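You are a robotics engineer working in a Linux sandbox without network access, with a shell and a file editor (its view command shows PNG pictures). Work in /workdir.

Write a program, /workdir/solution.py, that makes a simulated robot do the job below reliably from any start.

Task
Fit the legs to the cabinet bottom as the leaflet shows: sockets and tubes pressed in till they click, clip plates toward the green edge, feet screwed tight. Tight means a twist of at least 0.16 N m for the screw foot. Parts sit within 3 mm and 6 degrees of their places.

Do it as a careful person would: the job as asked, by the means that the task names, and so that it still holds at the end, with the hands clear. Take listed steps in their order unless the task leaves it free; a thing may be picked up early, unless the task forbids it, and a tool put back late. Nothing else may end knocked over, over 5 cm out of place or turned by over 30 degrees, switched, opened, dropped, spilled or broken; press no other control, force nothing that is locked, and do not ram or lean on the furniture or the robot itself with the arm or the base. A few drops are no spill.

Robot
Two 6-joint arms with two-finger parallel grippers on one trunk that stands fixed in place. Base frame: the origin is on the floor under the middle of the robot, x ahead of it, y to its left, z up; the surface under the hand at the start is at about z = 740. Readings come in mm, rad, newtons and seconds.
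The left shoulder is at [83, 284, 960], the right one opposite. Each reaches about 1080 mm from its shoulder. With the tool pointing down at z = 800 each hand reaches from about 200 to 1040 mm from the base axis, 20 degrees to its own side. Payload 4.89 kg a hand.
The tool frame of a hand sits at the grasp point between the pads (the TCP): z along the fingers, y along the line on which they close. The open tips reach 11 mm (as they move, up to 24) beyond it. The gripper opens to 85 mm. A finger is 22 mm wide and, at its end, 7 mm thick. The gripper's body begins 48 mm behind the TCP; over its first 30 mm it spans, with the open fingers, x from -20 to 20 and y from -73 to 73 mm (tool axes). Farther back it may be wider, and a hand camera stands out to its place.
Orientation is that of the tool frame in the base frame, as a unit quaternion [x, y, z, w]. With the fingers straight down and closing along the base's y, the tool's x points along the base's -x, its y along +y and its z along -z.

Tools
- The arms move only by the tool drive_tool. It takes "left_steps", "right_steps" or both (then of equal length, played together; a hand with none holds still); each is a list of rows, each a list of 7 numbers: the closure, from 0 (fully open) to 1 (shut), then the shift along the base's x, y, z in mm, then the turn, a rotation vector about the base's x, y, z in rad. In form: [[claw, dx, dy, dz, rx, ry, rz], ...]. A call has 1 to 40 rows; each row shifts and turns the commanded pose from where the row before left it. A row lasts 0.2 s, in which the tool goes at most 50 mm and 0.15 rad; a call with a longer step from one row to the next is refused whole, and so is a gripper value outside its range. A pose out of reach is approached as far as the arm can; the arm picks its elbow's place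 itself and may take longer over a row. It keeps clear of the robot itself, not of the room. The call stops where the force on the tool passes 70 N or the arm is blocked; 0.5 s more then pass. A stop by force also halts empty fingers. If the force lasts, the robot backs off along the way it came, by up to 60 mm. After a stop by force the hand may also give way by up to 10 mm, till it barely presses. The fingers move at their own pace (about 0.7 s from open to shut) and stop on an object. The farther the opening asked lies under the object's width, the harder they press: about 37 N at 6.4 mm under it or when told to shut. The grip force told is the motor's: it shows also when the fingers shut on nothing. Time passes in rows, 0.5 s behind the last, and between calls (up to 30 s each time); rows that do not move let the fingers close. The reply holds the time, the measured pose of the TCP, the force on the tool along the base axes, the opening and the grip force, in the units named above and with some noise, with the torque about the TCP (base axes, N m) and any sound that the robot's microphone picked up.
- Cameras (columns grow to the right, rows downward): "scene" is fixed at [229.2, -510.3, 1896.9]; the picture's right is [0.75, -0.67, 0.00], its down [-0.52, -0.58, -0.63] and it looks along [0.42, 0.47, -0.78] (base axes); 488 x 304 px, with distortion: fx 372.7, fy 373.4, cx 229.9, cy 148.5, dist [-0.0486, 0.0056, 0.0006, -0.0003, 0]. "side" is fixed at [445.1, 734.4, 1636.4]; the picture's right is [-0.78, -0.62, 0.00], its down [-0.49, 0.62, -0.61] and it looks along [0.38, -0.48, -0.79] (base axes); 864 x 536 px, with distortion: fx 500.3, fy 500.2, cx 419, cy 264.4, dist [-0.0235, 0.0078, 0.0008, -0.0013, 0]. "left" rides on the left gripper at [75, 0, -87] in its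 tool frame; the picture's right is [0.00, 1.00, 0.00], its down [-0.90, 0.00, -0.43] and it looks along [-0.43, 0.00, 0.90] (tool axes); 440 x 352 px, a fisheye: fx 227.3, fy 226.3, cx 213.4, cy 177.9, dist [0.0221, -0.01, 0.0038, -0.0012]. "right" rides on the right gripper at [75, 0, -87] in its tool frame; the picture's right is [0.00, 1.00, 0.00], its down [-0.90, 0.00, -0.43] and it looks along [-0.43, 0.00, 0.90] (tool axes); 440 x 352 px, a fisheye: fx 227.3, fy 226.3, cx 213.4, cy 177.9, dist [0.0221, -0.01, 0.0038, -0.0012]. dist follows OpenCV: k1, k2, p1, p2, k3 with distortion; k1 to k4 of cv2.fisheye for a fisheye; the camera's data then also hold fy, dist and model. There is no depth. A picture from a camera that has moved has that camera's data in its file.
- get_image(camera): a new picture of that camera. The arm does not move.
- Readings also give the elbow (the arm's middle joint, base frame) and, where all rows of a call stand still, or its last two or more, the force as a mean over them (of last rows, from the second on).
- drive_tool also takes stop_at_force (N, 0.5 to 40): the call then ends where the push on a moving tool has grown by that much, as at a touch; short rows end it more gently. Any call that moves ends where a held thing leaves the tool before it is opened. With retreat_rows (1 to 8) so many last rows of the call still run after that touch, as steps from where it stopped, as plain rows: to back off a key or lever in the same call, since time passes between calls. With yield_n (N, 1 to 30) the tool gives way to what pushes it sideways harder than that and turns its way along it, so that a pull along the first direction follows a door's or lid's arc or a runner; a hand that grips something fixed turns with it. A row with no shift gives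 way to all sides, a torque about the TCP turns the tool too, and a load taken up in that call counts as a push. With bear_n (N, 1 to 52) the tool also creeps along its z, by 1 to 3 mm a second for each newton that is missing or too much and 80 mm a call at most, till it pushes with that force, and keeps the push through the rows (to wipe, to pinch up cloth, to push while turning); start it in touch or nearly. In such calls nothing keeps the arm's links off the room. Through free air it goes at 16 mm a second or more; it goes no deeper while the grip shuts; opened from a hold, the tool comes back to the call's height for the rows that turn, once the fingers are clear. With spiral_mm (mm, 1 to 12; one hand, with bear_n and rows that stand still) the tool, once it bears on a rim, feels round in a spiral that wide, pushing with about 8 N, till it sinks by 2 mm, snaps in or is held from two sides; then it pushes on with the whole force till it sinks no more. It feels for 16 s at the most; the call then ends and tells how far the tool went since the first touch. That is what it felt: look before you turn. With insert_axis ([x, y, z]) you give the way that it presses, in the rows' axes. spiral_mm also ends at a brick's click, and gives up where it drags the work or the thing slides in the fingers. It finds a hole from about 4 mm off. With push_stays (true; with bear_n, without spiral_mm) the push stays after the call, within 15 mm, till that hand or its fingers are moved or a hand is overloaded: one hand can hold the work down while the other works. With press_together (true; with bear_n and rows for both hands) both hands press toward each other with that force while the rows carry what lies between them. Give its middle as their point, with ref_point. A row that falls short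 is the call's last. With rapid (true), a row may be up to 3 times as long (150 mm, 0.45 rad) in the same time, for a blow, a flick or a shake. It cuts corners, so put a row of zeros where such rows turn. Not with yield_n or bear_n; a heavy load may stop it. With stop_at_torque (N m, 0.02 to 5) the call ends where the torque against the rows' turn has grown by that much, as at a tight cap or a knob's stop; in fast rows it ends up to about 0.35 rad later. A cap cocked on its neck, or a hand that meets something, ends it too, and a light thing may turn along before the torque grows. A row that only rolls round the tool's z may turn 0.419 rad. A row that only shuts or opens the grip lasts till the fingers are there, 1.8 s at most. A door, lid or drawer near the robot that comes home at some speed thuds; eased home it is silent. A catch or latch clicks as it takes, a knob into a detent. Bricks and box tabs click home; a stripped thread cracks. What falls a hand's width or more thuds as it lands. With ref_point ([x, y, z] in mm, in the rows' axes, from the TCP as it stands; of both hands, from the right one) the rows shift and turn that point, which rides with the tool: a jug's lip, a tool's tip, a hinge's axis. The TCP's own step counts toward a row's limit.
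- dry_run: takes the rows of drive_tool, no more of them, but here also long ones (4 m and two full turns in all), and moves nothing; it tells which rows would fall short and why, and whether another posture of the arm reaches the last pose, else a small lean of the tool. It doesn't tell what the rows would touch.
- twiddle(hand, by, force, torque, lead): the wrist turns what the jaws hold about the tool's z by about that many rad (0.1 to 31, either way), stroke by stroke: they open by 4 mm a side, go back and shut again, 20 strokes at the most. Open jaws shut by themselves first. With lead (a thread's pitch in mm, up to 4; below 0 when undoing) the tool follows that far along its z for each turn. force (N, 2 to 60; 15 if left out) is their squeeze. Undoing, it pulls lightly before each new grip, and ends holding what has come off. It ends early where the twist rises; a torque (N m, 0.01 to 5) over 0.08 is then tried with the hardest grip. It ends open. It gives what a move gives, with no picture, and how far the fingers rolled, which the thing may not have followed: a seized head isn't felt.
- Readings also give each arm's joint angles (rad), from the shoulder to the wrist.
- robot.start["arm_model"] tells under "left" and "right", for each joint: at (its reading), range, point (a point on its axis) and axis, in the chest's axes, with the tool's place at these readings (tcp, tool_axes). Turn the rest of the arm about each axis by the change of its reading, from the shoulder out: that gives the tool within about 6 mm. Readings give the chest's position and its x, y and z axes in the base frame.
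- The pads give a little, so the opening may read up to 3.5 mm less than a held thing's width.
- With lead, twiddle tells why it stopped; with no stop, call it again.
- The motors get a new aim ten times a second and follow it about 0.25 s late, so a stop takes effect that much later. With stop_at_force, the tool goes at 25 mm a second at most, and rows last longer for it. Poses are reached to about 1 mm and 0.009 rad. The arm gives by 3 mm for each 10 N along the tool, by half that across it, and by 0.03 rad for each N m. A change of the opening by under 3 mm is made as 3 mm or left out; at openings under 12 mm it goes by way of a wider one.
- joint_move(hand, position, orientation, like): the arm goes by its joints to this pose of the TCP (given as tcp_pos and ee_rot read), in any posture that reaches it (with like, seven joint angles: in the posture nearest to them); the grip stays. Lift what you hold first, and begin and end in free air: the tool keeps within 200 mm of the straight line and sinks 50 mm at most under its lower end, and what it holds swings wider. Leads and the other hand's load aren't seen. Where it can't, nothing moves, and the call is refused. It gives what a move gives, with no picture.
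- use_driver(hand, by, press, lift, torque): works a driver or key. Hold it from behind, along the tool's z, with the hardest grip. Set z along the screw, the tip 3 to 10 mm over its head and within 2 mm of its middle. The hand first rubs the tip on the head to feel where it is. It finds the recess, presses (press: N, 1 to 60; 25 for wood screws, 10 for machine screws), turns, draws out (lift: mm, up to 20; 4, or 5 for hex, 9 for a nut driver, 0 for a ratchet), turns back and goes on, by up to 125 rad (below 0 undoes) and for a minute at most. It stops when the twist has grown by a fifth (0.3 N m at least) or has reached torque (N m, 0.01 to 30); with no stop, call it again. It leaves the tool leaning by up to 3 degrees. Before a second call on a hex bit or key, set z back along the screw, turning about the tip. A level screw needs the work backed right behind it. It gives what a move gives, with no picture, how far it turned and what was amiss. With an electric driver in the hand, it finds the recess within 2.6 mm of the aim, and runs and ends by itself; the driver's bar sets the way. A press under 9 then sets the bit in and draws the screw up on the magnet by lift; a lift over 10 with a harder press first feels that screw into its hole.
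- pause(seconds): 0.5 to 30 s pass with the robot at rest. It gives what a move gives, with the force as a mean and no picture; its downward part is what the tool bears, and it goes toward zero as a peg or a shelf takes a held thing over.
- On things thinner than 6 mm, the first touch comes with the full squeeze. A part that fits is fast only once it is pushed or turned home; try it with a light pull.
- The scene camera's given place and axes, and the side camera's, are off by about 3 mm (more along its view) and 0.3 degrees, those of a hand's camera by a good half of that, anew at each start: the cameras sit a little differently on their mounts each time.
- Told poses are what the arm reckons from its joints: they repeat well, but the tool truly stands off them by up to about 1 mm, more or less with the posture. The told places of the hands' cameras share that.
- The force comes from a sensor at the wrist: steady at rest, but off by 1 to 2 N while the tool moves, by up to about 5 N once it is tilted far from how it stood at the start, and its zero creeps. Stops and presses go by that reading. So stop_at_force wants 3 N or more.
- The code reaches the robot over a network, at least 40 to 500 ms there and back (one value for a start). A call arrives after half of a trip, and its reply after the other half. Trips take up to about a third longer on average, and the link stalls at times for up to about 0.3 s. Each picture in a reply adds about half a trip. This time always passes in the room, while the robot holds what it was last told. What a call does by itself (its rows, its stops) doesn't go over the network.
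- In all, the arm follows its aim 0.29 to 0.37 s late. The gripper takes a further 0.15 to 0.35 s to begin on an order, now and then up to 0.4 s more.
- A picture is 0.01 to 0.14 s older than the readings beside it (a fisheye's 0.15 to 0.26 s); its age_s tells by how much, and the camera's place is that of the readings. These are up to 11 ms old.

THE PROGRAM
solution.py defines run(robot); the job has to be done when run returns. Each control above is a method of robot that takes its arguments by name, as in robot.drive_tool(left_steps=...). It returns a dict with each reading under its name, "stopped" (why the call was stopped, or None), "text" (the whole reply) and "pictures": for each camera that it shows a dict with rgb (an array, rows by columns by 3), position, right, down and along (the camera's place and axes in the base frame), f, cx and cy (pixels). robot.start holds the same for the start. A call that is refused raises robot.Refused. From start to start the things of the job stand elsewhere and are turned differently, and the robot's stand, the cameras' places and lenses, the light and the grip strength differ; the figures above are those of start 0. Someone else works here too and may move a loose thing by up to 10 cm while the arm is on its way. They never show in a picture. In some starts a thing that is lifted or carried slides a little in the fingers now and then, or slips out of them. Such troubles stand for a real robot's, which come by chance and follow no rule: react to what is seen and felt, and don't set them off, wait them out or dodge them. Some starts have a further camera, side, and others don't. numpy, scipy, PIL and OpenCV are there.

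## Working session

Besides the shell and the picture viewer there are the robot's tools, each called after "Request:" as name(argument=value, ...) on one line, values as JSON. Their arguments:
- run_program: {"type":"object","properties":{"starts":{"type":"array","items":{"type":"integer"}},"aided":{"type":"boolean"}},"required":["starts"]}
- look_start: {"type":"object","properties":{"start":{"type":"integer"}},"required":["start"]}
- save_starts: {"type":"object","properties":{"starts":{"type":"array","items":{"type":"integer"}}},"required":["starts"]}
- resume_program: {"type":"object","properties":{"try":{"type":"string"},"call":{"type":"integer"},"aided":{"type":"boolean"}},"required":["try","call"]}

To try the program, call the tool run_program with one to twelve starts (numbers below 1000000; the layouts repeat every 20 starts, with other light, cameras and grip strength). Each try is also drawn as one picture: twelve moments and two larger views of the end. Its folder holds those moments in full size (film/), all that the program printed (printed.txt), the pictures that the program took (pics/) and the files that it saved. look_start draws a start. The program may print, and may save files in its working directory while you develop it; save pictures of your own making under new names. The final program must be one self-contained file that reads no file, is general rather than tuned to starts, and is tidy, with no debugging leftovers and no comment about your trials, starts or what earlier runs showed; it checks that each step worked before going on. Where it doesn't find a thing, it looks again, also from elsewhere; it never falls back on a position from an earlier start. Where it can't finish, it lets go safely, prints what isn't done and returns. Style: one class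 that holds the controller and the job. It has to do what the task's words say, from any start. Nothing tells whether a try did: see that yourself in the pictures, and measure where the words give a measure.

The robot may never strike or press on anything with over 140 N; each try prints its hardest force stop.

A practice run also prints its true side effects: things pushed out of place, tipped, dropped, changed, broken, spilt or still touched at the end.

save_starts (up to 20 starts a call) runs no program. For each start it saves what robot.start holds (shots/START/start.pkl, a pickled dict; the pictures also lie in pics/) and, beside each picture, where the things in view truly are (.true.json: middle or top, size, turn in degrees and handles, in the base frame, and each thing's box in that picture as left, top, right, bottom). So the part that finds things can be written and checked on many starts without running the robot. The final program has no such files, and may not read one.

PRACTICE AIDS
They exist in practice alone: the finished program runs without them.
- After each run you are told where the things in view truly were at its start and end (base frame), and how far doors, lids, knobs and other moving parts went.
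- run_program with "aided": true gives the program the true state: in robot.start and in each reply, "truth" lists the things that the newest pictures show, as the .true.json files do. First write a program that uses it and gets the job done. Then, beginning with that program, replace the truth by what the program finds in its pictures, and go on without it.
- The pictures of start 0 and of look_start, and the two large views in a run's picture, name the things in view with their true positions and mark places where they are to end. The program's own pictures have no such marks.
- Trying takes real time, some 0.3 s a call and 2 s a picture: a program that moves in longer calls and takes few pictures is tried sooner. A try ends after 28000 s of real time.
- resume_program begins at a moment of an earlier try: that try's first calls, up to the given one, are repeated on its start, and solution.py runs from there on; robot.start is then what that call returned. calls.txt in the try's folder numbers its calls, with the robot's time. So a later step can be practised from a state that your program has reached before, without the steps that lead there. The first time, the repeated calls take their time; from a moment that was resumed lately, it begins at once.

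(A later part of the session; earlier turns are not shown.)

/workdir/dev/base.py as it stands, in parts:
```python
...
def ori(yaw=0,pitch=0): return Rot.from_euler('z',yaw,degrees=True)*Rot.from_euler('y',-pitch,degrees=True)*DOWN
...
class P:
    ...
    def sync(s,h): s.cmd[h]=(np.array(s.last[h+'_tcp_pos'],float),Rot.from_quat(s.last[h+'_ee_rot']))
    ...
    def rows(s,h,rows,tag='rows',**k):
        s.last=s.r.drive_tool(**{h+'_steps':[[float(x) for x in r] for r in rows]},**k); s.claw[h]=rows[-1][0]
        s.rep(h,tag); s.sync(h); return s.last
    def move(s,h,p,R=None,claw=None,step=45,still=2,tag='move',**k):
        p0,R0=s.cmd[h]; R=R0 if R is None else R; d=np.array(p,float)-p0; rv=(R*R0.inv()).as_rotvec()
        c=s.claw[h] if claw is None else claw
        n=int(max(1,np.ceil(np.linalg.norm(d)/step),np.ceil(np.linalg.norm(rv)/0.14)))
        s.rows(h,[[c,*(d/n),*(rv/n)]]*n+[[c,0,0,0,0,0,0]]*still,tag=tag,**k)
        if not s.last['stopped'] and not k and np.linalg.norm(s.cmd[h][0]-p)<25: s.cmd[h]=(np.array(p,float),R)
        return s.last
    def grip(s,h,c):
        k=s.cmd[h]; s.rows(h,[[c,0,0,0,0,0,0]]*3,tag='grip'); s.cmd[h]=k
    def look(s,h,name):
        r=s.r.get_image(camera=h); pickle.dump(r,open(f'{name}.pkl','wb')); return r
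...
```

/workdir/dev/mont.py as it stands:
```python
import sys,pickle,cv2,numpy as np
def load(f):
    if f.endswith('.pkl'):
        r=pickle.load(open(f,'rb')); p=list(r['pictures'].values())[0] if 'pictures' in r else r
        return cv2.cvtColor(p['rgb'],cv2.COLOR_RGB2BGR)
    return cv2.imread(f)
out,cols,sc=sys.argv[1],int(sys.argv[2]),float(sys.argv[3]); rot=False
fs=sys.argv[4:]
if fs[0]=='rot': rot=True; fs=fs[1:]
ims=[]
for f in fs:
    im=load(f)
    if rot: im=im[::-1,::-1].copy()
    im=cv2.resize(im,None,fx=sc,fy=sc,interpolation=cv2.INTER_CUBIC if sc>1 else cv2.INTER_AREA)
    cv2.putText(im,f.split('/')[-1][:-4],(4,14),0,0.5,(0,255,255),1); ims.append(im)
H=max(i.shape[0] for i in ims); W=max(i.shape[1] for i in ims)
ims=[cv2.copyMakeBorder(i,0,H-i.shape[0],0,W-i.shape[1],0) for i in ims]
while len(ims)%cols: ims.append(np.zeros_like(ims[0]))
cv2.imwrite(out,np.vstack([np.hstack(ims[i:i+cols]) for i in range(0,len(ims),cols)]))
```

Request:
run_program(starts=[0], aided=true)

```text
start 0: the program ran to its end; ended at 128 s after 63 calls; force stops 0; side effects: none; picture: runs/004_start0/film.png
truly, at the start (base frame, mm): kickboard clip middle [968.0, 532.0, 749.0], turned -88.0 degrees; kickboard clip middle [864.0, -144.0, 749.0], turned -79.0 degrees; peg socket middle [774.0, 475.0, 760.0], turned -91.0 degrees; leg tube middle [971.0, 435.0, 802.0], turned -89.0 degrees; screw foot middle [684.0, 480.0, 760.0], turned -69.0 degrees; peg socket middle [767.0, -133.0, 760.0], turned -99.0 degrees; leg tube middle [940.0, -131.0, 802.0], turned -124.0 degrees; screw foot middle [658.0, -148.0, 760.0], turned -100.0 degrees; peg socket middle [758.0, 618.0, 760.0], turned -83.0 degrees; leg tube middle [843.0, 612.0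, 802.0], turned -128.0 degrees; screw foot middle [668.0, 584.0, 760.0], turned -74.0 degrees; peg socket middle [765.0, -257.0, 760.0], turned -101.0 degrees; leg tube middle [852.0, -272.0, 802.0], turned -93.0 degrees; screw foot middle [648.0, -256.0, 760.0], turned -88.0 degrees; cabinet bottom panel middle [794.0, 175.0, 749.0], turned -90.0 degrees
truly, at the end (base frame, mm): kickboard clip middle [968.0, 532.0, 749.0], turned -88.0 degrees; kickboard clip middle [864.0, -144.0, 749.0], turned -79.0 degrees; peg socket middle [732.0, 516.0, 760.0], turned -100.0 degrees; leg tube middle [971.0, 435.0, 802.0], turned -89.0 degrees; screw foot middle [684.0, 480.0, 760.0], turned -69.0 degrees; peg socket middle [767.0, -133.0, 760.0], turned -99.0 degrees; leg tube middle [940.0, -131.0, 802.0], turned -124.0 degrees; screw foot middle [658.0, -148.0, 760.0], turned -100.0 degrees; peg socket middle [879.0, 365.0, 778.0], turned -82.0 degrees; leg tube middle [879.0, 365.0, 836.0], turned -128.0 degrees; screw foot middle [668.0, 584.0, 760.0], turned -74.0 degrees; peg socket middle [765.0, -257.0, 760.0], turned -101.0 degrees; leg tube middle [852.0, -272.0, 802.0], turned -93.0 degrees; screw foot middle [648.0, -256.0, 760.0], turned -88.0 degrees; cabinet bottom panel middle [794.0, 175.0, 749.0], turned -90.0 degrees; leg leaflet middle [1112.0, 121.0, 873.0], turned -90.0 degrees
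 -0.1] F [-0.36, -0.39, -0.2] T [-0.03, -0.07, 0.0] w 33.3 36.7 
move left 95.0 [876.1, 364.1, 890.7] [ 0.5  0.5 -0.1] F [0.16, 0.19, -0.71] T [-0.05, -0.01, 0.01] w 33.3 36.9 
step left 97.4 [875.9, 364.3, 887.8] [ 0.5  0.5 -0.1] F [-0.19, 0.33, -0.18] T [-0.04, 0.0, 0.01] w 33.3 36.6 
step left 99.3 [875.9, 364.2, 884.9] [ 0.5  0.5 -0.1] F [0.15, 0.19, 0.04] T [-0.01, 0.04, 0.0] w 33.3 36.6 
step left 101.1 [875.6, 364.1, 881.9] [ 0.5  0.5 -0.1] F [0.01, 0.41, -0.09] T [-0.04, 0.01, 0.01] w 33.3 37.0 
step left 102.9 [875.8, 364.0, 878.8] [ 0.5  0.5 -0.1] F [-0.18, 0.11, -0.12] T [0.01, -0.04, 0.01] w 33.3 36.7 
step left 104.8 [876.0, 364.1, 875.5] [ 0.5  0.5 -0.1] F [-0.28, -0.17, -0.25] T [0.04, -0.02, 0.01] w 33.3 36.8 
step left 106.6 [876.1, 364.2, 874.6] [ 0.5  0.5 -0.1] F [-1.01, 0.14, 3.41] T [0.0, -0.08, 0.0] w 33.3 36.7 
step left 108.5 [876.2, 364.4, 874.6] [ 0.5  0.5 -0.2] F [-1.89, 0.22, 7.8] T [-0.06, 0.02, -0.02] w 33.3 36.7 
step left 110.3 [876.2, 364.4, 874.5] [ 0.5  0.5 -0.2] F [-3.11, 0.05, 13.1] T [0.0, 0.0, -0.01] w 33.3 36.2 
step left 112.1 [876.2, 364.4, 874.4] [ 0.5  0.5 -0.2] F [-4.75, 0.08, 18.76] T [-0.08, 0.09, -0.01] w 33.3 36.7 
step left 114.0 [876.2, 364.4, 874.4] [ 0.5  0.2 -0.1] F [-3.42, 1.5, 23.78] T [0.01, 0.02, -0.02] w 33.3 36.8 
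step left 115.8 [876.3, 364.6, 874.4] [ 0.5  0.1 -0.2] F [-6.91, 0.5, 29.47] T [-0.08, 0.07, -0.01] w 33.3 36.3 
step left 117.7 [876.1, 364.6, 874.3] [ 0.5 -0.1 -0.1] F [-6.36, 1.67, 34.87] T [-0.02, 0.03, -0.03] w 33.3 36.4 
step left 119.5 [876.1, 364.7, 874.2] [ 0.5 -0.2 -0. ] F [-7.24, 1.87, 40.19] T [-0.03, 0.04, -0.02] w 33.3 36.9 
step left 121.3 [876.1, 364.4, 874.0] [ 0.5 -0.5  0.1] F [-8.8, 1.69, 45.22] T [0.03, 0.04, 0.01] w 33.3 36.4 
   truth leg tube [971.0, 435.0, 802.0] -89.0 0 [740.0, 864.0] {}
   truth leg tube [940.0, -131.0, 802.0] -124.0 0 [740.0, 864.0] {}
   truth leg tube [878.0, 365.0, 836.0] -128.0 0 [774.0, 898.0] {}
   truth leg tube [852.0, -272.0, 802.0] -93.0 0 [740.0, 864.0] {}
grip left 125.0 [876.8, 364.7, 874.2] [ 0.5 -0.3  0.1] F [0.0, 0.27, 0.28] T [-0.08, 0.01, 0.0] w 67.8 0.1 
move left 126.8 [875.5, 363.9, 936.1] [0.5 0.3 0. ] F [-0.43, 0.01, -0.08] T [0.01, -0.01, -0.01] w 67.8 0.1 
   truth leg tube [971.0, 435.0, 802.0] -89.0 0 [740.0, 864.0] {}
   truth leg tube [940.0, -131.0, 802.0] -124.0 0 [740.0, 864.0] {}
   truth leg tube [879.0, 365.0, 836.0] -128.0 0 [774.0, 898.0] {}
   truth leg tube [852.0, -272.0, 802.0] -93.0 0 [740.0, 864.0] {}
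```

```bash
cd /workdir/runs/004_start0; head -70 printed.txt | cut -c1-400; python3 /workdir/dev/mont.py /tmp/b.png 3 1.3 sock_hi713.pkl sock_lo713.pkl sock_in713.pkl tube_hi.pkl tube_lo.pkl tube_in.pkl
```

```text
move right 2.1 [560.1, -200.5, 1049.8] [0. 0. 0.] F [-0.44, -0.48, -0.46] T [-0.02, -0.02, 0.0] w 85.1 0.0 
move left 4.9 [773.8, 474.6, 900.2] [-1.   0.1 -0.2] F [0.53, 0.71, -0.36] T [-0.03, -0.11, -0.01] w 68.5 0.1 
move left 6.9 [774.1, 474.9, 780.2] [-1.   0.2 -0.2] F [0.09, 0.8, -0.04] T [-0.09, -0.01, 0.0] w 68.5 0.1 
grip left 9.3 [774.0, 474.9, 780.2] [-1.   0.1 -0.2] F [-0.07, 0.6, 0.26] T [-0.06, -0.02, 0.0] w 0.0 29.1 
move left 11.2 [774.2, 474.7, 850.4] [-0.9  0.1 -0.2] F [-0.39, -0.23, 0.45] T [0.0, -0.02, 0.0] w 0.0 29.0 
move left 13.2 [713.1, 364.7, 850.1] [0. 0. 0.] F [-0.68, -0.15, 0.31] T [0.0, -0.01, -0.01] w 0.0 28.9 
move left 15.6 [712.9, 364.7, 801.0] [0. 0. 0.] F [-0.05, 0.11, 0.26] T [-0.01, -0.06, 0.01] w 0.0 29.6 
step left 18.0 [713.2, 364.9, 799.1] [0. 0. 0.] F [0.14, 0.22, 0.21] T [-0.02, 0.03, 0.0] w 0.0 29.3 
step left 19.8 [713.0, 364.6, 797.2] [0. 0. 0.] F [0.09, 0.43, 0.44] T [-0.07, -0.01, 0.01] w 0.0 29.9 
step left 21.7 [713.1, 364.5, 795.2] [0. 0. 0.] F [0.32, 0.37, -0.03] T [-0.07, 0.05, 0.0] w 0.0 29.3 
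step left 23.5 [713.2, 364.6, 793.3] [0. 0. 0.] F [0.2, 0.22, -0.18] T [-0.04, 0.03, 0.02] w 0.0 29.3 
step left 25.3 [713.1, 364.5, 791.2] [0. 0. 0.] F [0.03, 0.02, 0.13] T [0.0, 0.01, 0.01] w 0.0 28.9 
step left 27.2 [713.2, 364.6, 789.3] [0. 0. 0.] F [0.25, -0.34, 0.26] T [0.07, 0.04, 0.0] w 0.0 29.0 
step left 29.0 [713.1, 364.8, 787.3] [0. 0. 0.] F [0.09, 0.29, 0.59] T [-0.03, 0.0, 0.02] w 0.0 28.8 
step left 30.9 [713.3, 364.7, 785.5] [0. 0. 0.] F [0.17, 0.52, 0.23] T [-0.1, 0.03, 0.02] w 0.0 29.2 
step left 32.7 [713.2, 364.6, 783.2] [0. 0. 0.] F [0.12, 0.47, 0.25] T [-0.06, 0.04, 0.0] w 0.0 29.1 
step left 34.6 [713.1, 364.7, 782.0] [0. 0. 0.] F [-0.05, 0.53, 2.02] T [-0.09, 0.02, 0.0] w 0.0 28.0 
step left 36.5 [713.1, 364.7, 782.0] [0. 0. 0.] F [-1.19, 0.71, 7.19] T [-0.08, 0.14, 0.01] w 0.0 27.2 
   truth peg socket [732.0, 516.0, 760.0] -100.0 0 [740.0, 780.0] {}
   truth peg socket [767.0, -133.0, 760.0] -99.0 0 [740.0, 780.0] {}
   truth peg socket [758.0, 618.0, 760.0] -83.0 0 [740.0, 780.0] {}
   truth peg socket [765.0, -257.0, 760.0] -101.0 0 [740.0, 780.0] {}
grip left 40.2 [713.0, 364.6, 781.9] [0. 0. 0.] F [0.0, 0.45, 0.78] T [-0.03, 0.02, 0.01] w 68.8 0.1 
move left 42.3 [713.0, 364.6, 900.0] [0. 0. 0.] F [-0.43, -0.2, 0.04] T [0.01, -0.02, 0.0] w 68.8 0.2 
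   truth peg socket [732.0, 516.0, 760.0] -100.0 0 [740.0, 780.0] {}
   truth peg socket [767.0, -133.0, 760.0] -99.0 0 [740.0, 780.0] {}
   truth peg socket [758.0, 618.0, 760.0] -83.0 0 [740.0, 780.0] {}
   truth peg socket [765.0, -257.0, 760.0] -101.0 0 [740.0, 780.0] {}
move left 45.5 [758.0, 618.3, 900.1] [ 6.8  0.  -0.3] F [0.19, 0.52, 0.14] T [0.04, 0.01, 0.0] w 68.8 0.0 
move left 47.5 [757.8, 617.4, 779.8] [ 6.8  0.  -0.3] F [0.1, 0.21, 0.04] T [0.02, -0.02, 0.0] w 68.8 0.1 
grip left 50.2 [757.8, 617.3, 780.1] [ 6.8  0.  -0.3] F [-0.21, -0.11, 0.52] T [-0.02, -0.02, 0.01] w 41.9 36.8 
move left 52.2 [758.1, 618.0, 900.0] [ 6.8  0.  -0.3] F [-0.17, 0.33, 0.05] T [-0.07, 0.03, 0.0] w 41.9 36.6 
move left 55.0 [876.9, 365.1, 900.2] [ 0.  -0.1 -0.2] F [0.29, 0.0, -0.27] T [-0.03, -0.04, -0.01] w 41.6 35.4 
move left 57.1 [879.0, 366.5, 800.7] [ 0.  -0.1 -0.2] F [0.33, 0.06, -0.26] T [-0.03, -0.03, 0.0] w 41.6 35.1 
spiral left 74.9 [879.7, 365.8, 796.8] [-0.6 -0.3  0. ] F [-0.6, 0.32, 7.71] T [0.13, -0.07, -0.06] w 41.3 34.6 ['the left tool went since the first touch: [0.2, -0.7, -1.0]']
   truth peg socket [732.0, 516.0, 760.0] -100.0 0 [740.0, 780.0] {}
   truth peg socket [767.0, -133.0, 760.0] -99.0 0 [740.0, 780.0] {}
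   truth peg socket [880.0, 366.0, 778.0] -81.0 0 [758.0, 798.0] {}
   truth peg socket [765.0, -257.0, 760.0] -101.0 0 [740.0, 780.0] {}
grip left 78.1 [879.0, 365.1, 797.0] [-0.6 -0.2  0. ] F [-0.5, 0.08, 0.63] T [0.0, -0.05, 0.01] w 68.5 0.1 
move left 80.1 [875.3, 363.9, 916.0] [-0.1 -0.2  0. ] F [-0.84, 0.09, 0.33] T [0.0, -0.11, -0.01] w 68.5 0.1 
   truth peg socket [732.0, 516.0, 760.0] -100.0 0 [740.0, 780.0] {}
   truth peg socket [767.0, -133.0, 760.0] -99.0 0 [740.0, 780.0] {}
   truth peg socket [879.0, 366.0, 778.0] -81.0 0 [758.0, 798.0] {}
   truth peg socket [765.0, -257.0, 760.0] -101.0 0 [740.0, 780.0] {}
move left 83.3 [841.5, 611.5, 915.7] [ 0.5  0.5 -0.1] F [-0.31, 0.77, 0.05] T [0.0, -0.07, 0.0] w 68.5 0.1 
move left 85.2 [841.5, 610.7, 840.8] [ 0.5  0.5 -0.1] F [0.27, 0.68, -0.25] T [-0.13, 0.01, 0.01] w 68.5 0.1 
grip left 87.6 [841.5, 610.7, 841.0] [ 0.5  0.5 -0.1] F [0.03, 0.84, 0.24] T [-0.12, 0.02, 0.02] w 33.3 36.3 
move left 89.8 [841.2, 611.2, 996.5] [ 0.5  0.5 -0.1] F [-0.6, 0.01, 0.1] T [-0.03, 0.02, 0.0] w 33.3 36.7 
move left 92.5 [875.3, 364.0, 996.3] [ 0.5  0.5 -0.1] F [-0.36, -0.39, -0.2] T [-0.03, -0.07, 0.0] w 33.3 36.7 
move left 95.0 [876.1, 364.1, 890.7] [ 0.5  0.5 -0.1] F [0.16, 0.19, -0.71] T [-0.05, -0.01, 0.01] w 33.3 36.9 
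step left 97.4 [875.9, 364.3, 887.8] [ 0.5  0.5 -0.1] F [-0.19, 0.33, -0.18] T [-0.04, 0.0, 0.01] w 33.3 36.6 
step left 99.3 [875.9, 364.2, 884.9] [ 0.5  0.5 -0.1] F [0.15, 0.19, 0.04] T [-0.01, 0.04, 0.0] w 33.3 36.6 
step left 101.1 [875.6, 364.1, 881.9] [ 0.5  0.5 -0.1] F [0.01, 0.41, -0.09] T [-0.04, 0.01, 0.01] w 33.3 37.0 
step left 102.9 [875.8, 364.0, 878.8] [ 0.5  0.5 -0.1] F [-0.18, 0.11, -0.12] T [0.01, -0.04, 0.01] w 33.3 36.7 
step left 104.8 [876.0, 364.1, 875.5] [ 0.5  0.5 -0.1] F [-0.28, -0.17, -0.25] T [0.04, -0.02, 0.01] w 33.3 36.8 
step left 106.6 [876.1, 364.2, 874.6] [ 0.5  0.5 -0.1] F [-1.01, 0.14, 3.41] T [0.0, -0.08, 0.0] w 33.3 36.7 
step left 108.5 [876.2, 364.4, 874.6] [ 0.5  0.5 -0.2] F [-1.89, 0.22, 7.8] T [-0.06, 0.02, -0.02] w 33.3 36.7 
step left 110.3 [876.2, 364.4, 874.5] [ 0.5  0.5 -0.2] F [-3.11, 0.05, 13.1] T [0.0, 0.0, -0.01] w 33.3 36.2 
step left 112.1 [876.2, 364.4, 874.4] [ 0.5  0.5 -0.2] F [-4.75, 0.08, 18.76] T [-0.08, 0.09, -0.01] w 33.3 36.7 
step left 114.0 [876.2, 364.4, 874.4] [ 0.5  0.2 -0.1] F [-3.42, 1.5, 23.78] T [0.01, 0.02, -0.02] w 33.3 36.8 
step left 115.8 [876.3, 364.6, 874.4] [ 0.5  0.1 -0.2] F [-6.91, 0.5, 29.47] T [-0.08, 0.07, -0.01] w 33.3 36.3 
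step left 117.7 [876.1, 364.6, 874.3] [ 0.5 -0.1 -0.1] F [-6.36, 1.67, 34.87] T [-0.02, 0.03, -0.03] w 33.3 36.4 
step left 119.5 [876.1, 364.7, 874.2] [ 0.5 -0.2 -0. ] F [-7.24, 1.87, 40.19] T [-0.03, 0.04, -0.02] w 33.3 36.9 
step left 121.3 [876.1, 364.4, 874.0] [ 0.5 -0.5  0.1] F [-8.8, 1.69, 45.22] T [0.03, 0.04, 0.01] w 33.3 36.4 
   truth leg tube [971.0, 435.0, 802.0] -89.0 0 [740.0, 864.0] {}
   truth leg tube [940.0, -131.0, 802.0] -124.0 0 [740.0, 864.0] {}
   truth leg tube [878.0, 365.0, 836.0] -128.0 0 [774.0, 898.0] {}
   truth leg tube [852.0, -272.0, 802.0] -93.0 0 [740.0, 864.0] {}
grip left 125.0 [876.8, 364.7, 874.2] [ 0.5 -0.3  0.1] F [0.0, 0.27, 0.28] T [-0.08, 0.01, 0.0] w 67.8 0.1 
```

View /tmp/b.png

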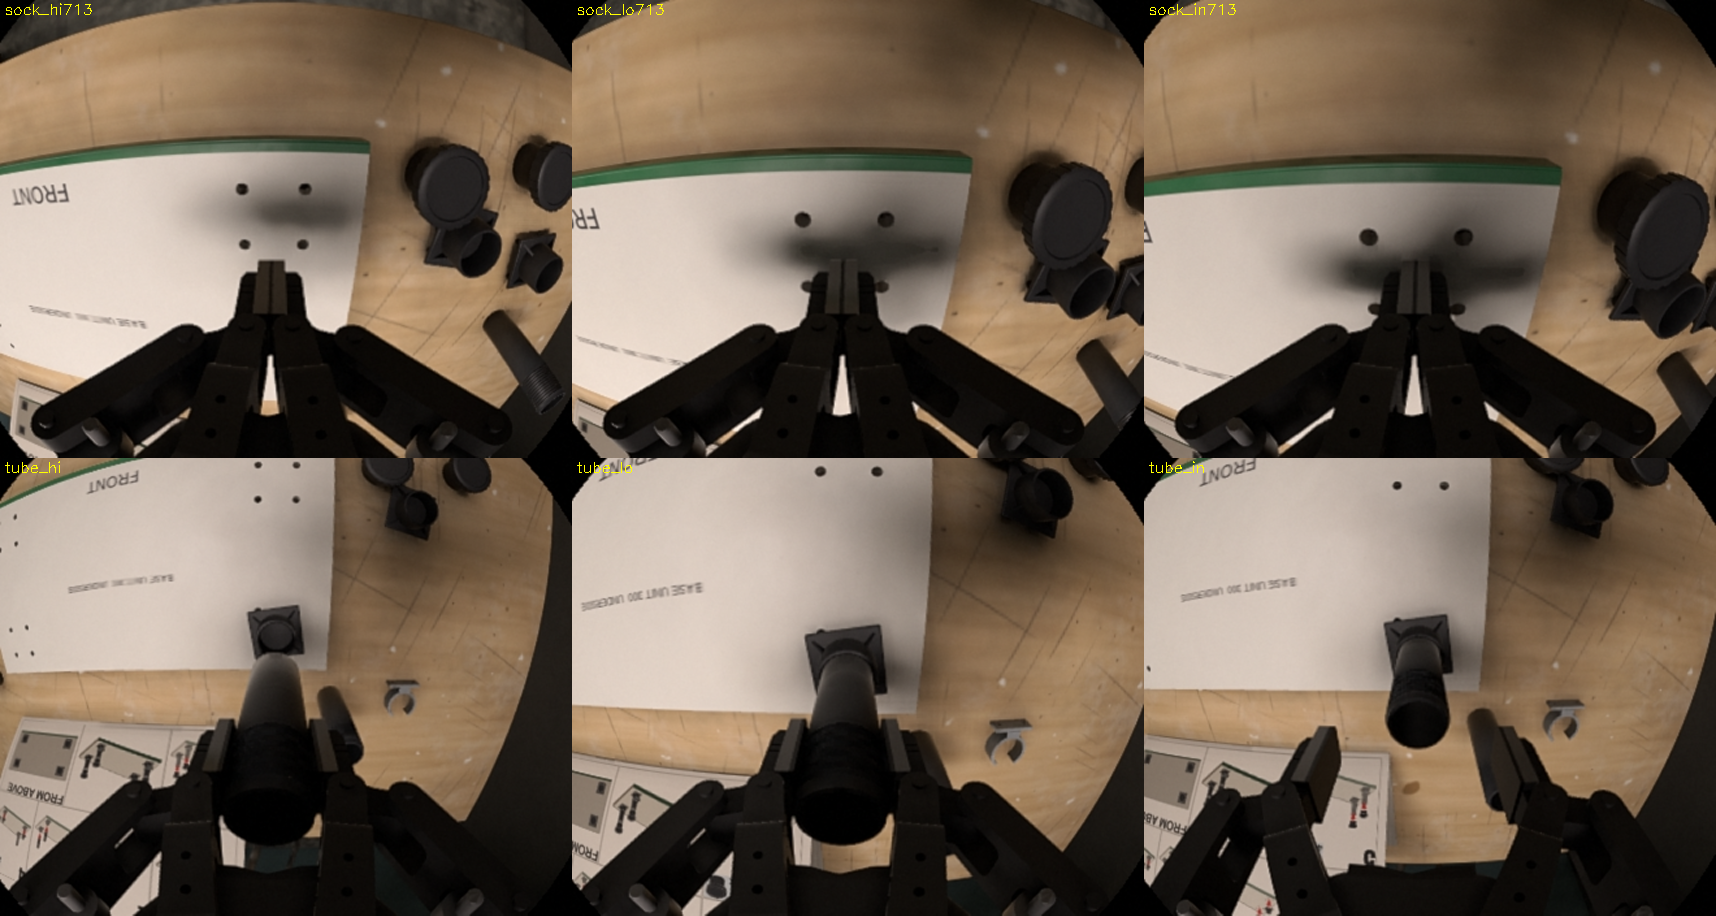

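```bash
cd /workdir; cat >> dev/base.py <<'EOF'
    def find(s,name,xy):
        best=None
        for cam in ('left','side','scene'):
            r=s.r.get_image(camera=cam)
            c=[t for t in r.get('truth',[]) if name in t['name']]
            if c:
                t=min(c,key=lambda t:np.hypot(t['centre'][0]-xy[0],t['centre'][1]-xy[1])); d=np.hypot(t['centre'][0]-xy[0],t['centre'][1]-xy[1])
                if best is None or d<best[0]: best=(d,t)
                if d<30: break
        t=best[1]; print('   truth',t['name'],t['centre'],t['yaw'],t['tilt'],t['foot_top_z']); return t
    def go(s,h,p,R=None,**k):
        R=s.cmd[h][1] if R is None else R
        s.move(h,p,R,**k); s.sync(h)
        if np.linalg.norm(s.cmd[h][0]-p)>0.6 or (s.cmd[h][1]*R.inv()).magnitude()>0.004: s.move(h,p,R,tag='fix')
        else: s.cmd[h]=(np.array(p,float),R)
EOF
cat dev/base.py > solution.py; cat >> solution.py <<'EOF'
def run(robot):
    p=P(robot); L='left'; R='right'
    Z=[0]*6
    def pick(name,x,y,z,hi,yaw=None):
        for i in range(3):
            p.go(L,[x,y,hi],ori(0),claw=0.2); t=p.find(name,(x,y))
            if np.hypot(t['centre'][0]-x,t['centre'][1]-y)<1 and i: break
            x,y=t['centre'][:2]
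        yaw=t['yaw']+90 if yaw is None else yaw
        p.go(L,[x,y,hi],ori(yaw)); p.go(L,[x,y,z]); p.grip(L,1); p.move(L,[x,y,hi]); 
    def align(name,tx,ty,z,yaw=True):
        p.go(L,[tx,ty,z],ori(0)); t=p.find(name,(tx,ty))
        d=np.array([tx-t['centre'][0],ty-t['centre'][1],0])
        p.go(L,np.array([tx,ty,z])+d*(np.abs(d)>1),ori(-90-t['yaw'] if yaw else 0)); p.find(name,(tx,ty))
    def steps(n,dz,lim=50):
        for i in range(n):
            q=p.cmd[L][0]; p.move(L,q+[0,0,-dz],still=3,tag='step')
            if 'click' in p.last['text'] or p.last['left_contact_force'][2]>lim: break
    p.move(R,[560,-200,1050],ori())
    pick('socket',758,618,780,880)
    p.move(L,[713,365,880]); align('socket',713,365,801); p.look(L,'sock_lo')
    steps(20,2.5); p.find('socket',(713,365)); p.look(L,'sock_in')
    p.grip(L,0.2); p.go(L,[713,365,880],ori(0)); p.find('socket',(713,365))
    pick('socket',774,475,780,880)
    p.move(L,[877,365,880]); align('socket',877,365,801)
    p.move(L,p.cmd[L][0]+[2,1,0])
    p.rows(L,[[1]+Z]*3,bear_n=40,spiral_mm=4,tag='spiral'); p.find('socket',(877,365))
    p.grip(L,0.2); p.go(L,[877,365,920],ori(0)); p.find('socket',(877,365))
    pick('tube',843,612,845,930,0)
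    p.move(L,[713,365,930]); align('tube',713,365,897,False); p.look(L,'tube_lo')
    p.move(L,p.cmd[L][0]+[0,0,-18],step=6)
    steps(20,3); p.find('tube',(713,365))
    p.grip(L,0.2); p.go(L,[713,365,940],ori(0)); p.find('tube',(713,365)); p.look(L,'tube_in')
EOF
```

```text
(no output)
```

Request:
run_program(starts=[0], aided=true)

```text
start 0: the program ran to its end; ended at 182 s after 109 calls; force stops 0; side effects: none; picture: runs/005_start0/film.png
truly, at the start (base frame, mm): kickboard clip middle [968.0, 532.0, 749.0], turned -88.0 degrees; kickboard clip middle [864.0, -144.0, 749.0], turned -79.0 degrees; peg socket middle [774.0, 475.0, 760.0], turned -91.0 degrees; leg tube middle [971.0, 435.0, 802.0], turned -89.0 degrees; screw foot middle [684.0, 480.0, 760.0], turned -69.0 degrees; peg socket middle [767.0, -133.0, 760.0], turned -99.0 degrees; leg tube middle [940.0, -131.0, 802.0], turned -124.0 degrees; screw foot middle [658.0, -148.0, 760.0], turned -100.0 degrees; peg socket middle [758.0, 618.0, 760.0], turned -83.0 degrees; leg tube middle [843.0, 612.0, 802.0], turned -128.0 degrees; screw foot middle [668.0, 584.0, 760.0], turned -74.0 degrees; peg socket middle [765.0, -257.0, 760.0], turned -101.0 degrees; leg tube middle [852.0, -272.0, 802.0], turned -93.0 degrees; screw foot middle [648.0, -256.0, 760.0], turned -88.0 degrees; cabinet bottom panel middle [794.0, 175.0, 749.0], turned -90.0 degrees
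truly, at the end (base frame, mm): kickboard clip middle [968.0, 532.0, 749.0], turned -88.0 degrees; kickboard clip middle [864.0, -144.0, 749.0], turned -79.0 degrees; peg socket middle [878.0, 365.0, 768.0], turned -90.0 degrees; leg tube middle [971.0, 435.0, 802.0], turned -89.0 degrees; screw foot middle [684.0, 480.0, 760.0], turned -69.0 degrees; peg socket middle [767.0, -133.0, 760.0], turned -99.0 degrees; leg tube middle [940.0, -131.0, 802.0], turned -124.0 degrees; screw foot middle [658.0, -148.0, 760.0], turned -100.0 degrees; peg socket middle [714.0, 365.0, 768.0], turned -90.0 degrees; leg tube middle [714.0, 365.0, 826.0], turned -128.0 degrees; screw foot middle [668.0, 584.0, 760.0], turned -74.0 degrees; peg socket middle [765.0, -257.0, 760.0], turned -101.0 degrees; leg tube middle [852.0, -272.0, 802.0], turned -93.0 degrees; screw foot middle [648.0, -256.0, 760.0], turned -88.0 degrees; cabinet bottom panel middle [795.0, 175.0, 749.0], turned -90.0 degrees
91.0, 915.0]
move left 142.3 [713.5, 364.6, 878.9] [ 0.  -0.2 -0.1] F [0.04, 0.43, -0.23] T [-0.05, 0.03, 0.01] w 33.3 36.5 
step left 144.2 [713.7, 364.6, 875.8] [ 0.  -0.2 -0.1] F [-0.53, 0.63, -0.16] T [-0.07, -0.04, 0.01] w 33.3 36.7 
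step left 146.0 [713.4, 364.7, 872.6] [ 0.  -0.2 -0.1] F [-0.32, 0.17, -0.12] T [0.06, 0.05, 0.0] w 33.3 37.0 
step left 147.9 [713.4, 364.9, 870.8] [ 0.  -0.2 -0.1] F [-0.74, 0.19, 2.46] T [0.07, 0.02, 0.0] w 33.3 37.0 
step left 149.7 [713.6, 364.9, 870.7] [ 0.  -0.2  0. ] F [-1.45, 0.16, 8.74] T [0.05, 0.07, 0.0] w 33.3 36.3 
step left 151.6 [713.8, 365.0, 870.7] [ 0.  -0.1  0. ] F [-2.62, 0.18, 15.05] T [0.05, 0.21, 0.0] w 33.3 36.4 
step left 153.4 [713.8, 364.7, 870.6] [-0.  -0.2  0.1] F [-2.94, 1.1, 21.47] T [0.12, 0.23, 0.0] w 33.3 36.0 
step left 155.2 [713.8, 364.9, 870.5] [ 0.  -0.5  0. ] F [-3.49, 0.52, 27.23] T [0.05, 0.15, 0.01] w 33.3 37.2 
step left 157.1 [714.4, 364.8, 870.3] [-0.  -0.5  0.1] F [-3.65, 1.36, 31.86] T [-0.01, 0.16, 0.01] w 33.3 36.6 
step left 158.9 [713.6, 364.7, 869.5] [-0.  -0.6  0.1] F [-5.77, 1.52, 36.4] T [-0.06, 0.19, 0.0] w 33.3 36.1 ['heard: snap']
step left 160.8 [713.6, 364.7, 869.5] [-0.  -0.7  0.1] F [-8.19, 2.88, 42.71] T [-0.07, 0.18, 0.01] w 33.3 36.5 
step left 162.6 [714.0, 364.9, 867.2] [-0.1 -0.9  0. ] F [-7.42, 1.77, 44.93] T [-0.12, 0.17, -0.03] w 33.3 37.2 
step left 164.4 [714.5, 365.1, 864.2] [ 0.  -0.9  0. ] F [-6.57, 0.61, 45.37] T [-0.07, 0.13, 0.01] w 33.3 37.0 
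step left 166.3 [714.8, 364.8, 861.4] [-0.1 -0.9  0. ] F [-7.21, 0.59, 45.14] T [-0.04, 0.05, 0.01] w 33.3 37.1 
step left 168.1 [715.1, 364.6, 859.0] [ 0. -1.  0.] F [-4.69, 2.0, 45.97] T [-0.1, 0.1, 0.01] w 33.3 37.1 
step left 169.9 [715.5, 364.8, 856.1] [ 0.  -1.1  0. ] F [-3.02, 0.36, 45.03] T [-0.04, 0.13, 0.03] w 33.3 36.4 
step left 171.8 [715.5, 365.1, 853.8] [-0.1 -1.1  0. ] F [-3.86, 0.4, 46.57] T [-0.03, 0.12, 0.01] w 33.6 36.8 
step left 173.6 [715.6, 365.1, 853.8] [ 0.1 -1.1 -0. ] F [-6.18, 0.41, 53.49] T [0.08, 0.11, 0.05] w 33.9 36.7 
   truth leg tube [714.0, 365.0, 826.0] -128.0 0 [764.0, 888.0]
grip left 177.2 [715.3, 365.3, 853.8] [ 0.  -1.3  0. ] F [-0.24, 0.25, 0.45] T [-0.03, 0.0, 0.02] w 67.8 0.1 
move left 179.0 [710.6, 364.1, 914.3] [-0.   1.  -0.2] F [-0.57, 0.71, 0.37] T [-0.1, -0.01, -0.01] w 67.8 0.1 
fix left 180.7 [712.7, 365.1, 939.9] [-0.   0.1 -0.1] F [-0.45, 0.32, 0.34] T [-0.05, 0.01, -0.01] w 67.8 0.1 
   truth leg tube [714.0, 365.0, 826.0] -128.0 0 [764.0, 888.0]
```

```bash
cd /workdir/runs/005_start0; cat printed.txt | cut -c1-300 | head -90; tail -1 calls.txt
```

```text
move right 2.1 [560.2, -200.1, 1050.0] [0. 0. 0.] F [-0.53, -0.42, -0.44] T [-0.09, -0.08, -0.01] w 85.1 0.0 
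move left 5.3 [757.9, 617.9, 879.6] [0. 0. 0.] F [0.25, 0.58, -0.07] T [-0.02, -0.06, 0.01] w 68.5 0.0 
   truth peg socket [758.0, 618.0, 760.0] -83.0 0 [740.0, 780.0]
move left 7.5 [757.9, 617.7, 879.8] [0. 0. 0.] F [-0.34, 0.12, 0.08] T [0.0, -0.02, 0.0] w 68.5 0.1 
   truth peg socket [758.0, 618.0, 760.0] -83.0 0 [740.0, 780.0]
move left 9.7 [757.9, 617.7, 879.8] [7.1 0.  0. ] F [-0.44, -0.06, 0.12] T [0.02, -0.03, 0.02] w 68.5 0.0 
move left 11.7 [758.2, 618.1, 779.7] [7.1 0.  0. ] F [0.16, 0.17, -0.26] T [0.05, -0.06, 0.02] w 68.5 0.1 
grip left 14.0 [758.2, 618.1, 780.1] [7.1 0.  0. ] F [-0.46, -0.07, 0.18] T [0.01, -0.03, 0.02] w 41.9 36.8 
move left 16.0 [758.3, 617.9, 880.1] [7.1 0.  0. ] F [-0.34, 0.18, 0.0] T [-0.01, -0.03, -0.01] w 41.9 36.7 
move left 18.6 [713.8, 364.8, 879.7] [7.1 0.  0. ] F [-0.31, -0.55, -0.26] T [-0.04, -0.01, 0.0] w 41.9 36.7 
move left 20.5 [713.4, 364.9, 800.3] [0.2 0.2 0. ] F [0.34, 0.11, -0.65] T [0.02, -0.04, 0.01] w 41.9 36.5 
fix left 22.2 [713.5, 364.8, 801.6] [-0.2 -0.2 -0.3] F [-0.41, 0.25, -0.31] T [-0.03, -0.05, 0.01] w 41.9 36.6 
   truth peg socket [713.0, 365.0, 781.0] -90.0 1 [761.0, 802.0]
move left 24.4 [713.5, 364.8, 801.5] [-0.2 -0.2 -0.3] F [-0.38, 0.28, -0.35] T [-0.01, -0.03, 0.01] w 41.9 36.5 
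fix left 26.0 [712.8, 365.3, 801.2] [-0.3 -0.2  0.5] F [-0.23, 0.25, -0.33] T [-0.04, -0.06, 0.0] w 41.9 36.2 
   truth peg socket [713.0, 366.0, 781.0] -90.0 0 [761.0, 802.0]
step left 29.0 [712.7, 365.3, 798.1] [-0.3 -0.2  0.5] F [-0.07, 0.28, 0.26] T [-0.04, -0.03, 0.02] w 41.9 37.3 
step left 30.8 [712.9, 364.8, 796.9] [-0.3 -0.3  0.2] F [1.19, -1.69, 1.85] T [-0.14, 0.01, -0.02] w 41.9 36.7 
step left 32.7 [713.0, 364.8, 795.6] [-0.2 -0.3  0.2] F [2.45, -1.91, 4.29] T [-0.19, -0.02, -0.01] w 41.9 36.7 
step left 34.6 [713.0, 364.7, 793.9] [-0.3 -0.2  0.3] F [-0.49, -0.7, 7.45] T [-0.14, 0.06, -0.02] w 41.9 36.8 
step left 36.5 [712.9, 364.8, 793.5] [-0.3 -0.3  0.2] F [0.64, -1.93, 10.45] T [-0.15, 0.01, 0.01] w 41.9 36.7 
step left 38.3 [713.0, 364.9, 792.6] [-0.3 -0.3  0.2] F [-1.09, -1.66, 14.49] T [-0.16, 0.04, 0.0] w 41.9 36.5 
step left 40.1 [713.0, 364.9, 792.1] [-0.3 -0.3  0.2] F [-1.33, -2.02, 18.55] T [-0.2, 0.09, -0.01] w 41.9 36.6 
step left 42.0 [713.0, 364.8, 788.0] [-0.3 -0.2  0.5] F [-2.94, -0.86, 15.68] T [-0.11, 0.08, 0.0] w 41.9 36.7 ['heard: snap']
step left 43.8 [713.1, 364.9, 787.8] [-0.3 -0.3  0.2] F [-1.86, -2.04, 18.99] T [-0.29, 0.15, 0.08] w 41.9 36.9 
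step left 45.6 [713.0, 364.9, 787.7] [-0.3 -0.5  0.2] F [-4.14, -2.37, 25.74] T [-0.16, 0.14, 0.0] w 41.9 36.4 
step left 47.5 [713.0, 364.8, 787.4] [-0.3 -0.6  0.3] F [-5.35, -2.5, 29.44] T [-0.14, 0.07, 0.0] w 41.9 36.7 
step left 49.3 [713.3, 364.7, 785.1] [-0.3 -0.6  0.2] F [-4.26, -2.54, 29.54] T [-0.12, 0.1, -0.01] w 41.9 37.1 
step left 51.2 [713.4, 364.7, 784.9] [-0.3 -0.6  0.3] F [-6.84, -2.65, 34.75] T [-0.14, 0.12, 0.03] w 41.9 36.7 
step left 53.0 [713.4, 364.8, 784.6] [-0.3 -0.5  0.1] F [-8.44, -2.26, 40.86] T [-0.24, 0.27, -0.01] w 41.9 36.4 
step left 54.8 [713.7, 364.9, 784.4] [-0.3 -0.5  0. ] F [-10.01, -2.24, 46.09] T [-0.28, 0.31, 0.01] w 41.9 37.0 
step left 56.7 [713.7, 364.9, 784.4] [-0.3 -0.5  0.1] F [-9.12, -0.35, 50.1] T [-0.28, 0.37, -0.01] w 41.9 36.6 
   truth peg socket [713.0, 365.0, 768.0] -90.0 0 [748.0, 788.0]
grip left 61.0 [713.7, 364.8, 784.4] [-0.3 -0.3  0.1] F [0.31, 0.08, 0.3] T [-0.02, 0.01, 0.01] w 67.5 0.0 
move left 63.1 [712.7, 365.5, 880.2] [-0.3 -0.1  0.3] F [-0.57, 0.38, 0.51] T [-0.04, 0.01, 0.0] w 67.5 0.1 
fix left 64.7 [713.0, 364.0, 880.3] [0.3 0.3 0. ] F [0.01, 0.18, -0.09] T [-0.02, 0.01, 0.0] w 67.5 0.2 
   truth peg socket [713.0, 365.0, 768.0] -90.0 0 [748.0, 788.0]
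move left 67.3 [773.4, 474.7, 879.9] [0.3 0.3 0. ] F [0.2, 0.72, 0.11] T [-0.06, 0.0, 0.0] w 67.5 0.1 
fix left 69.0 [774.4, 474.9, 879.7] [-0.1 -0.2  0. ] F [-0.21, 0.33, 0.6] T [-0.04, -0.02, -0.01] w 67.5 0.1 
   truth peg socket [774.0, 475.0, 760.0] -91.0 0 [740.0, 780.0]
move left 71.2 [774.4, 474.9, 879.7] [-0.1 -0.2  0. ] F [-0.28, 0.38, 0.81] T [-0.09, -0.05, -0.01] w 67.5 0.0 
fix left 72.8 [774.4, 474.9, 879.7] [-0.1 -0.2  0. ] F [-0.28, 0.36, 0.78] T [-0.1, -0.03, -0.02] w 67.5 0.1 
   truth peg socket [774.0, 475.0, 760.0] -91.0 0 [740.0, 780.0]
move left 75.0 [774.1, 474.9, 880.4] [-0.9 -0.2  0. ] F [-0.11, 0.03, 0.11] T [0.0, -0.02, -0.01] w 67.8 0.1 
fix left 76.6 [774.1, 474.9, 880.4] [-0.9 -0.2  0. ] F [-0.1, -0.07, 0.13] T [0.01, 0.01, -0.01] w 67.8 0.2 
move left 78.7 [774.1, 475.6, 780.2] [-0.9  0.5 -0. ] F [-0.08, 0.06, -0.14] T [-0.01, -0.05, 0.02] w 67.5 0.1 
fix left 80.3 [773.0, 474.6, 779.3] [-0.9 -0.3  0.1] F [-0.21, 0.1, 0.12] T [0.0, -0.04, 0.0] w 67.5 0.1 
grip left 82.5 [773.8, 474.3, 779.0] [-0.9 -0.2  0.1] F [-0.05, 0.3, 0.34] T [-0.08, 0.03, 0.0] w 41.9 36.6 
move left 84.5 [773.4, 474.3, 879.8] [-0.9 -0.2  0.1] F [-0.45, 0.08, 0.07] T [-0.03, 0.0, -0.03] w 41.9 36.7 
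move left 86.8 [876.5, 364.1, 879.4] [-0.9 -0.2  0. ] F [0.0, -0.03, -0.21] T [-0.03, -0.04, 0.01] w 41.9 36.6 
move left 88.6 [877.2, 364.9, 800.7] [-0.1 -0.2  0. ] F [0.32, 0.16, -0.44] T [-0.02, -0.03, 0.01] w 41.9 36.4 
fix left 90.3 [877.0, 364.9, 800.5] [-0.1 -0.2  0. ] F [-0.21, 0.12, 0.19] T [-0.05, -0.01, 0.01] w 41.9 36.1 
   truth peg socket [878.0, 365.0, 781.0] -90.0 0 [761.0, 801.0]
move left 92.5 [877.0, 364.9, 800.5] [-0.1 -0.2  0. ] F [-0.19, 0.12, 0.16] T [-0.02, -0.04, 0.02] w 41.9 36.6 
fix left 94.1 [877.2, 364.8, 801.5] [-0.1 -0.2  0. ] F [-0.61, 0.53, 0.09] T [-0.11, -0.09, 0.0] w 41.9 36.3 
   truth peg socket [878.0, 365.0, 782.0] -90.0 0 [762.0, 802.0]
move left 96.4 [878.3, 366.4, 801.2] [-0.1 -0.2  0. ] F [-0.29, -0.23, 0.03] T [0.02, -0.02, -0.01] w 41.9 36.9 
spiral left 102.4 [876.9, 364.7, 784.7] [ 0.3 -0.3 -0. ] F [-1.29, 0.14, 11.37] T [-0.21, -0.08, -0.03] w 41.9 36.4 ['the left tool went since the first touch: [-2.2, -1.1, -12.7]', 'heard: snap', 'stopped in row 3 (left hand): it sank and bears again, or is held from two sides; the commanded pose i
   truth peg socket [877.0, 365.0, 768.0] -90.0 0 [748.0, 788.0]
grip left 105.4 [876.8, 364.7, 784.7] [ 0.3 -0.2 -0.1] F [-0.26, 0.25, 0.42] T [-0.04, -0.02, 0.01] w 67.5 0.0 
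move left 107.7 [877.6, 365.4, 919.0] [-0.1  0.3 -0.1] F [-0.65, -0.03, 0.18] T [0.01, -0.08, -0.01] w 67.5 0.1 
fix left 109.3 [876.9, 364.6, 919.8] [ 0.3 -0.3 -0. ] F [0.16, 0.08, 0.11] T [-0.02, 0.05, -0.01] w 67.5 0.1 
   truth peg socket [877.0, 365.0, 768.0] -90.0 0 [748.0, 788.0]
move left 112.5 [843.0, 611.9, 929.4] [ 0.3 -0.3 -0. ] F [0.05, 0.71, 0.35] T [-0.09, 0.01, 0.0] w 67.5 0.0 
fix left 114.2 [842.8, 612.3, 930.4] [-0.1  0.3 -0.1] F [-0.28, 0.39, 0.19] T [-0.06, -0.04, 0.0] w 67.5 0.0 
   truth leg tube [843.0, 612.0, 802.0] -128.0 0 [740.0, 864.0]
move left 116.4 [842.8, 612.4, 930.5] [-0.1  0.3 -0.1] F [-0.28, 0.48, 0.11] T [-0.07, -0.03, 0.0] w 67.5 0.1 
fix left 118.0 [842.8, 612.3, 930.5] [-0.1  0.   0.3] F [-0.4, 0.44, 0.28] T [-0.08, -0.06, 0.0] w 67.5 0.2 
   truth leg tube [843.0, 612.0, 802.0] -128.0 0 [740.0, 864.0]
move left 120.2 [842.8, 612.3, 930.5] [-0.1  0.   0.3] F [-0.36, 0.43, 0.29] T [-0.08, -0.05, -0.01] w 67.5 0.2 
fix left 121.8 [843.5, 611.6, 929.4] [-0.1 -0.5  0. ] F [0.22, -0.13, 0.08] T [0.0, 0.05, 0.0] w 67.5 0.0 
move left 123.6 [843.2, 611.3, 844.1] [-0.1 -0.2 -0.1] F [0.1, 0.33, -0.26] T [-0.05, -0.03, 0.01] w 67.5 0.1 
fix left 125.2 [842.5, 612.0, 845.4] [-0.1 -0.2 -0.1] F [-0.56, 0.0, 0.3] T [0.02, -0.07, 0.01] w 67.5 0.0 
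grip left 127.5 [843.2, 612.3, 845.4] [ 0.  -0.2 -0.1] F [-0.23, 0.19, -0.21] T [-0.02, -0.01, 0.0] w 33.3 36.6 
move left 129.3 [843.3, 612.4, 930.8] [ 0.  -0.2 -0.1] F [-0.76, -0.1, 0.21] T [0.01, -0.08, -0.01] w 33.3 36.8 
move left 132.1 [712.7, 365.2, 930.4] [ 0.  -0.2 -0.2] F [-0.21, -0.33, -0.41] T [0.01, 0.03, 0.0] w 33.3 37.0 
move left 133.8 [712.9, 365.2, 897.8] [ 0.  -0.2 -0.1] F [0.14, 0.03, -0.52] T [-0.02, 0.01, 0.03] w 33.3 36.9 
fix left 135.4 [712.8, 365.3, 896.7] [0.  0.2 0.2] F [-0.42, -0.18, 0.46] T [0.03, -0.04, 0.01] w 33.3 36.7 
   truth leg tube [713.0, 365.0, 853.0] -128.0 0 [791.0, 915.0]
move left 137.6 [712.8, 365.4, 896.8] [0.  0.2 0.2] F [-0.33, -0.23, 0.54] T [0.02, -0.04, 0.01] w 33.3 36.2 
fix left 139.2 [713.7, 364.6, 896.7] [ 0.  -0.2 -0.2] F [-0.46, 0.12, -0.35] T [-0.03, -0.06, -0.01] w 33.3 36.8 
   truth leg tube [714.0, 365.0, 853.0] -128.0 0 [791.0, 915.0]
move left 142.3 [713.5, 364.6, 878.9] [ 0.  -0.2 -0.1] F [0.04, 0.43, -0.23] T [-0.05, 0.03, 0.01] w 33.3 36.5 
step left 144.2 [713.7, 364.6, 875.8] [ 0.  -0.2 -0.1] F [-0.53, 0.63, -0.16] T [-0.07, -0.04, 0.01] w 33.3 36.7 
step left 146.0 [713.4, 364.7, 872.6] [ 0.  -0.2 -0.1] F [-0.32, 0.17, -0.12] T [0.06, 0.05, 0.0] w 33.3 37.0 
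step left 147.9 [713.4, 364.9, 870.8] [ 0.  -0.2 -0.1] F [-0.74, 0.19, 2.46] T [0.07, 0.02, 0.0] w 33.3 37.0 
step left 149.7 [713.6, 364.9, 870.7] [ 0.  -0.2  0. ] F [-1.45, 0.16, 8.74] T [0.05, 0.07, 0.0] w 33.3 36.3 
step left 151.6 [713.8, 365.0, 870.7] [ 0.  -0.1  0. ] F [-2.62, 0.18, 15.05] T [0.05, 0.21, 0.0] w 33.3 36.4 
step left 153.4 [713.8, 364.7, 870.6] [-0.  -0.2  0.1] F [-2.94, 1.1, 21.47] T [0.12, 0.23, 0.0] w 33.3 36.0 
step left 155.2 [713.8, 364.9, 870.5] [ 0.  -0.5  0. ] F [-3.49, 0.52, 27.23] T [0.05, 0.15, 0.01] w 33.3 37.2 
109 181.6 s get_image
```

```bash
cd /workdir; cat dev/base.py > solution.py; cat >> solution.py <<'EOF'
def run(robot):
    p=P(robot); L='left'; R='right'
    Z=[0]*6
    def steps(n,dz,lim=50):
        for i in range(n):
            q=p.cmd[L][0]; p.move(L,q+[0,0,-dz],still=3,tag='step')
            if 'snap' in p.last['text'] or p.last['left_contact_force'][2]>lim: break
    p.move(L,[713,365,1000],ori(0),claw=0)
    # hand geometry
    p.move(L,[760,380,960],ori(0),claw=0)
    p.move(R,[650,-50,1050],ori(90,0)); p.move(R,[730,170,1060],ori(90,60)); p.look(R,'hand0')
    p.move(L,[760,380,960],ori(-90),claw=0); p.look(R,'hand1')
    p.move(L,[760,380,960],ori(-90),claw=0.4); p.look(R,'hand2')
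    p.move(L,[760,380,960],ori(0),claw=0.3)
    p.move(R,[650,-50,1050],ori(90,0)); p.move(R,[560,-200,1050],ori())
    th=25; Rr=ori(2,th); z=Rr.apply([0,0,1]); 
    T=np.array([946.5,531.3,740+1.5+11*np.sin(np.radians(th))]); tcp=T-21.5*z
    p.move(L,tcp+[0,0,180],Rr); p.move(L,tcp+[0,0,40],Rr); p.look(L,'clip_pre'); p.move(L,tcp); p.grip(L,1); p.look(L,'clip_g')
    p.move(L,tcp+[0,0,180]); t=p.find('clip',(968,532))
    Rr=ori(0,th); z=Rr.apply([0,0,1]); T=np.array([714-28,365,T[2]+888-740+5]); tcp=T-21.5*z
    p.move(L,tcp+[0,0,25],Rr); p.look(L,'clip_hi'); p.move(L,tcp); p.look(L,'clip_lo'); t=p.find('clip',(708,365))
    steps(12,3,15); t=p.find('clip',(708,365)); steps(16,5,15); t=p.find('clip',(708,365)); p.look(L,'clip_in')
    p.grip(L,0.3); p.move(L,p.cmd[L][0]+[-30,0,40]); t=p.find('clip',(708,365)); p.look(L,'clip_done')
    p.move(L,p.cmd[L][0]+[0,0,130]); p.move(L,[684,480,980],ori(0),claw=0.1); p.go(L,[684,480,900],ori(0)); p.move(L,[684,480,780]); p.grip(L,1); p.move(L,[684,480,950]); 
    p.move(L,[714,365,950]); p.look(L,'foot_hi'); p.move(L,[714,365,932]); p.look(L,'foot_lo'); p.find('foot',(714,365))
    steps(14,2.5,8); p.find('foot',(714,365))
EOF
```

```text
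(no output)
```

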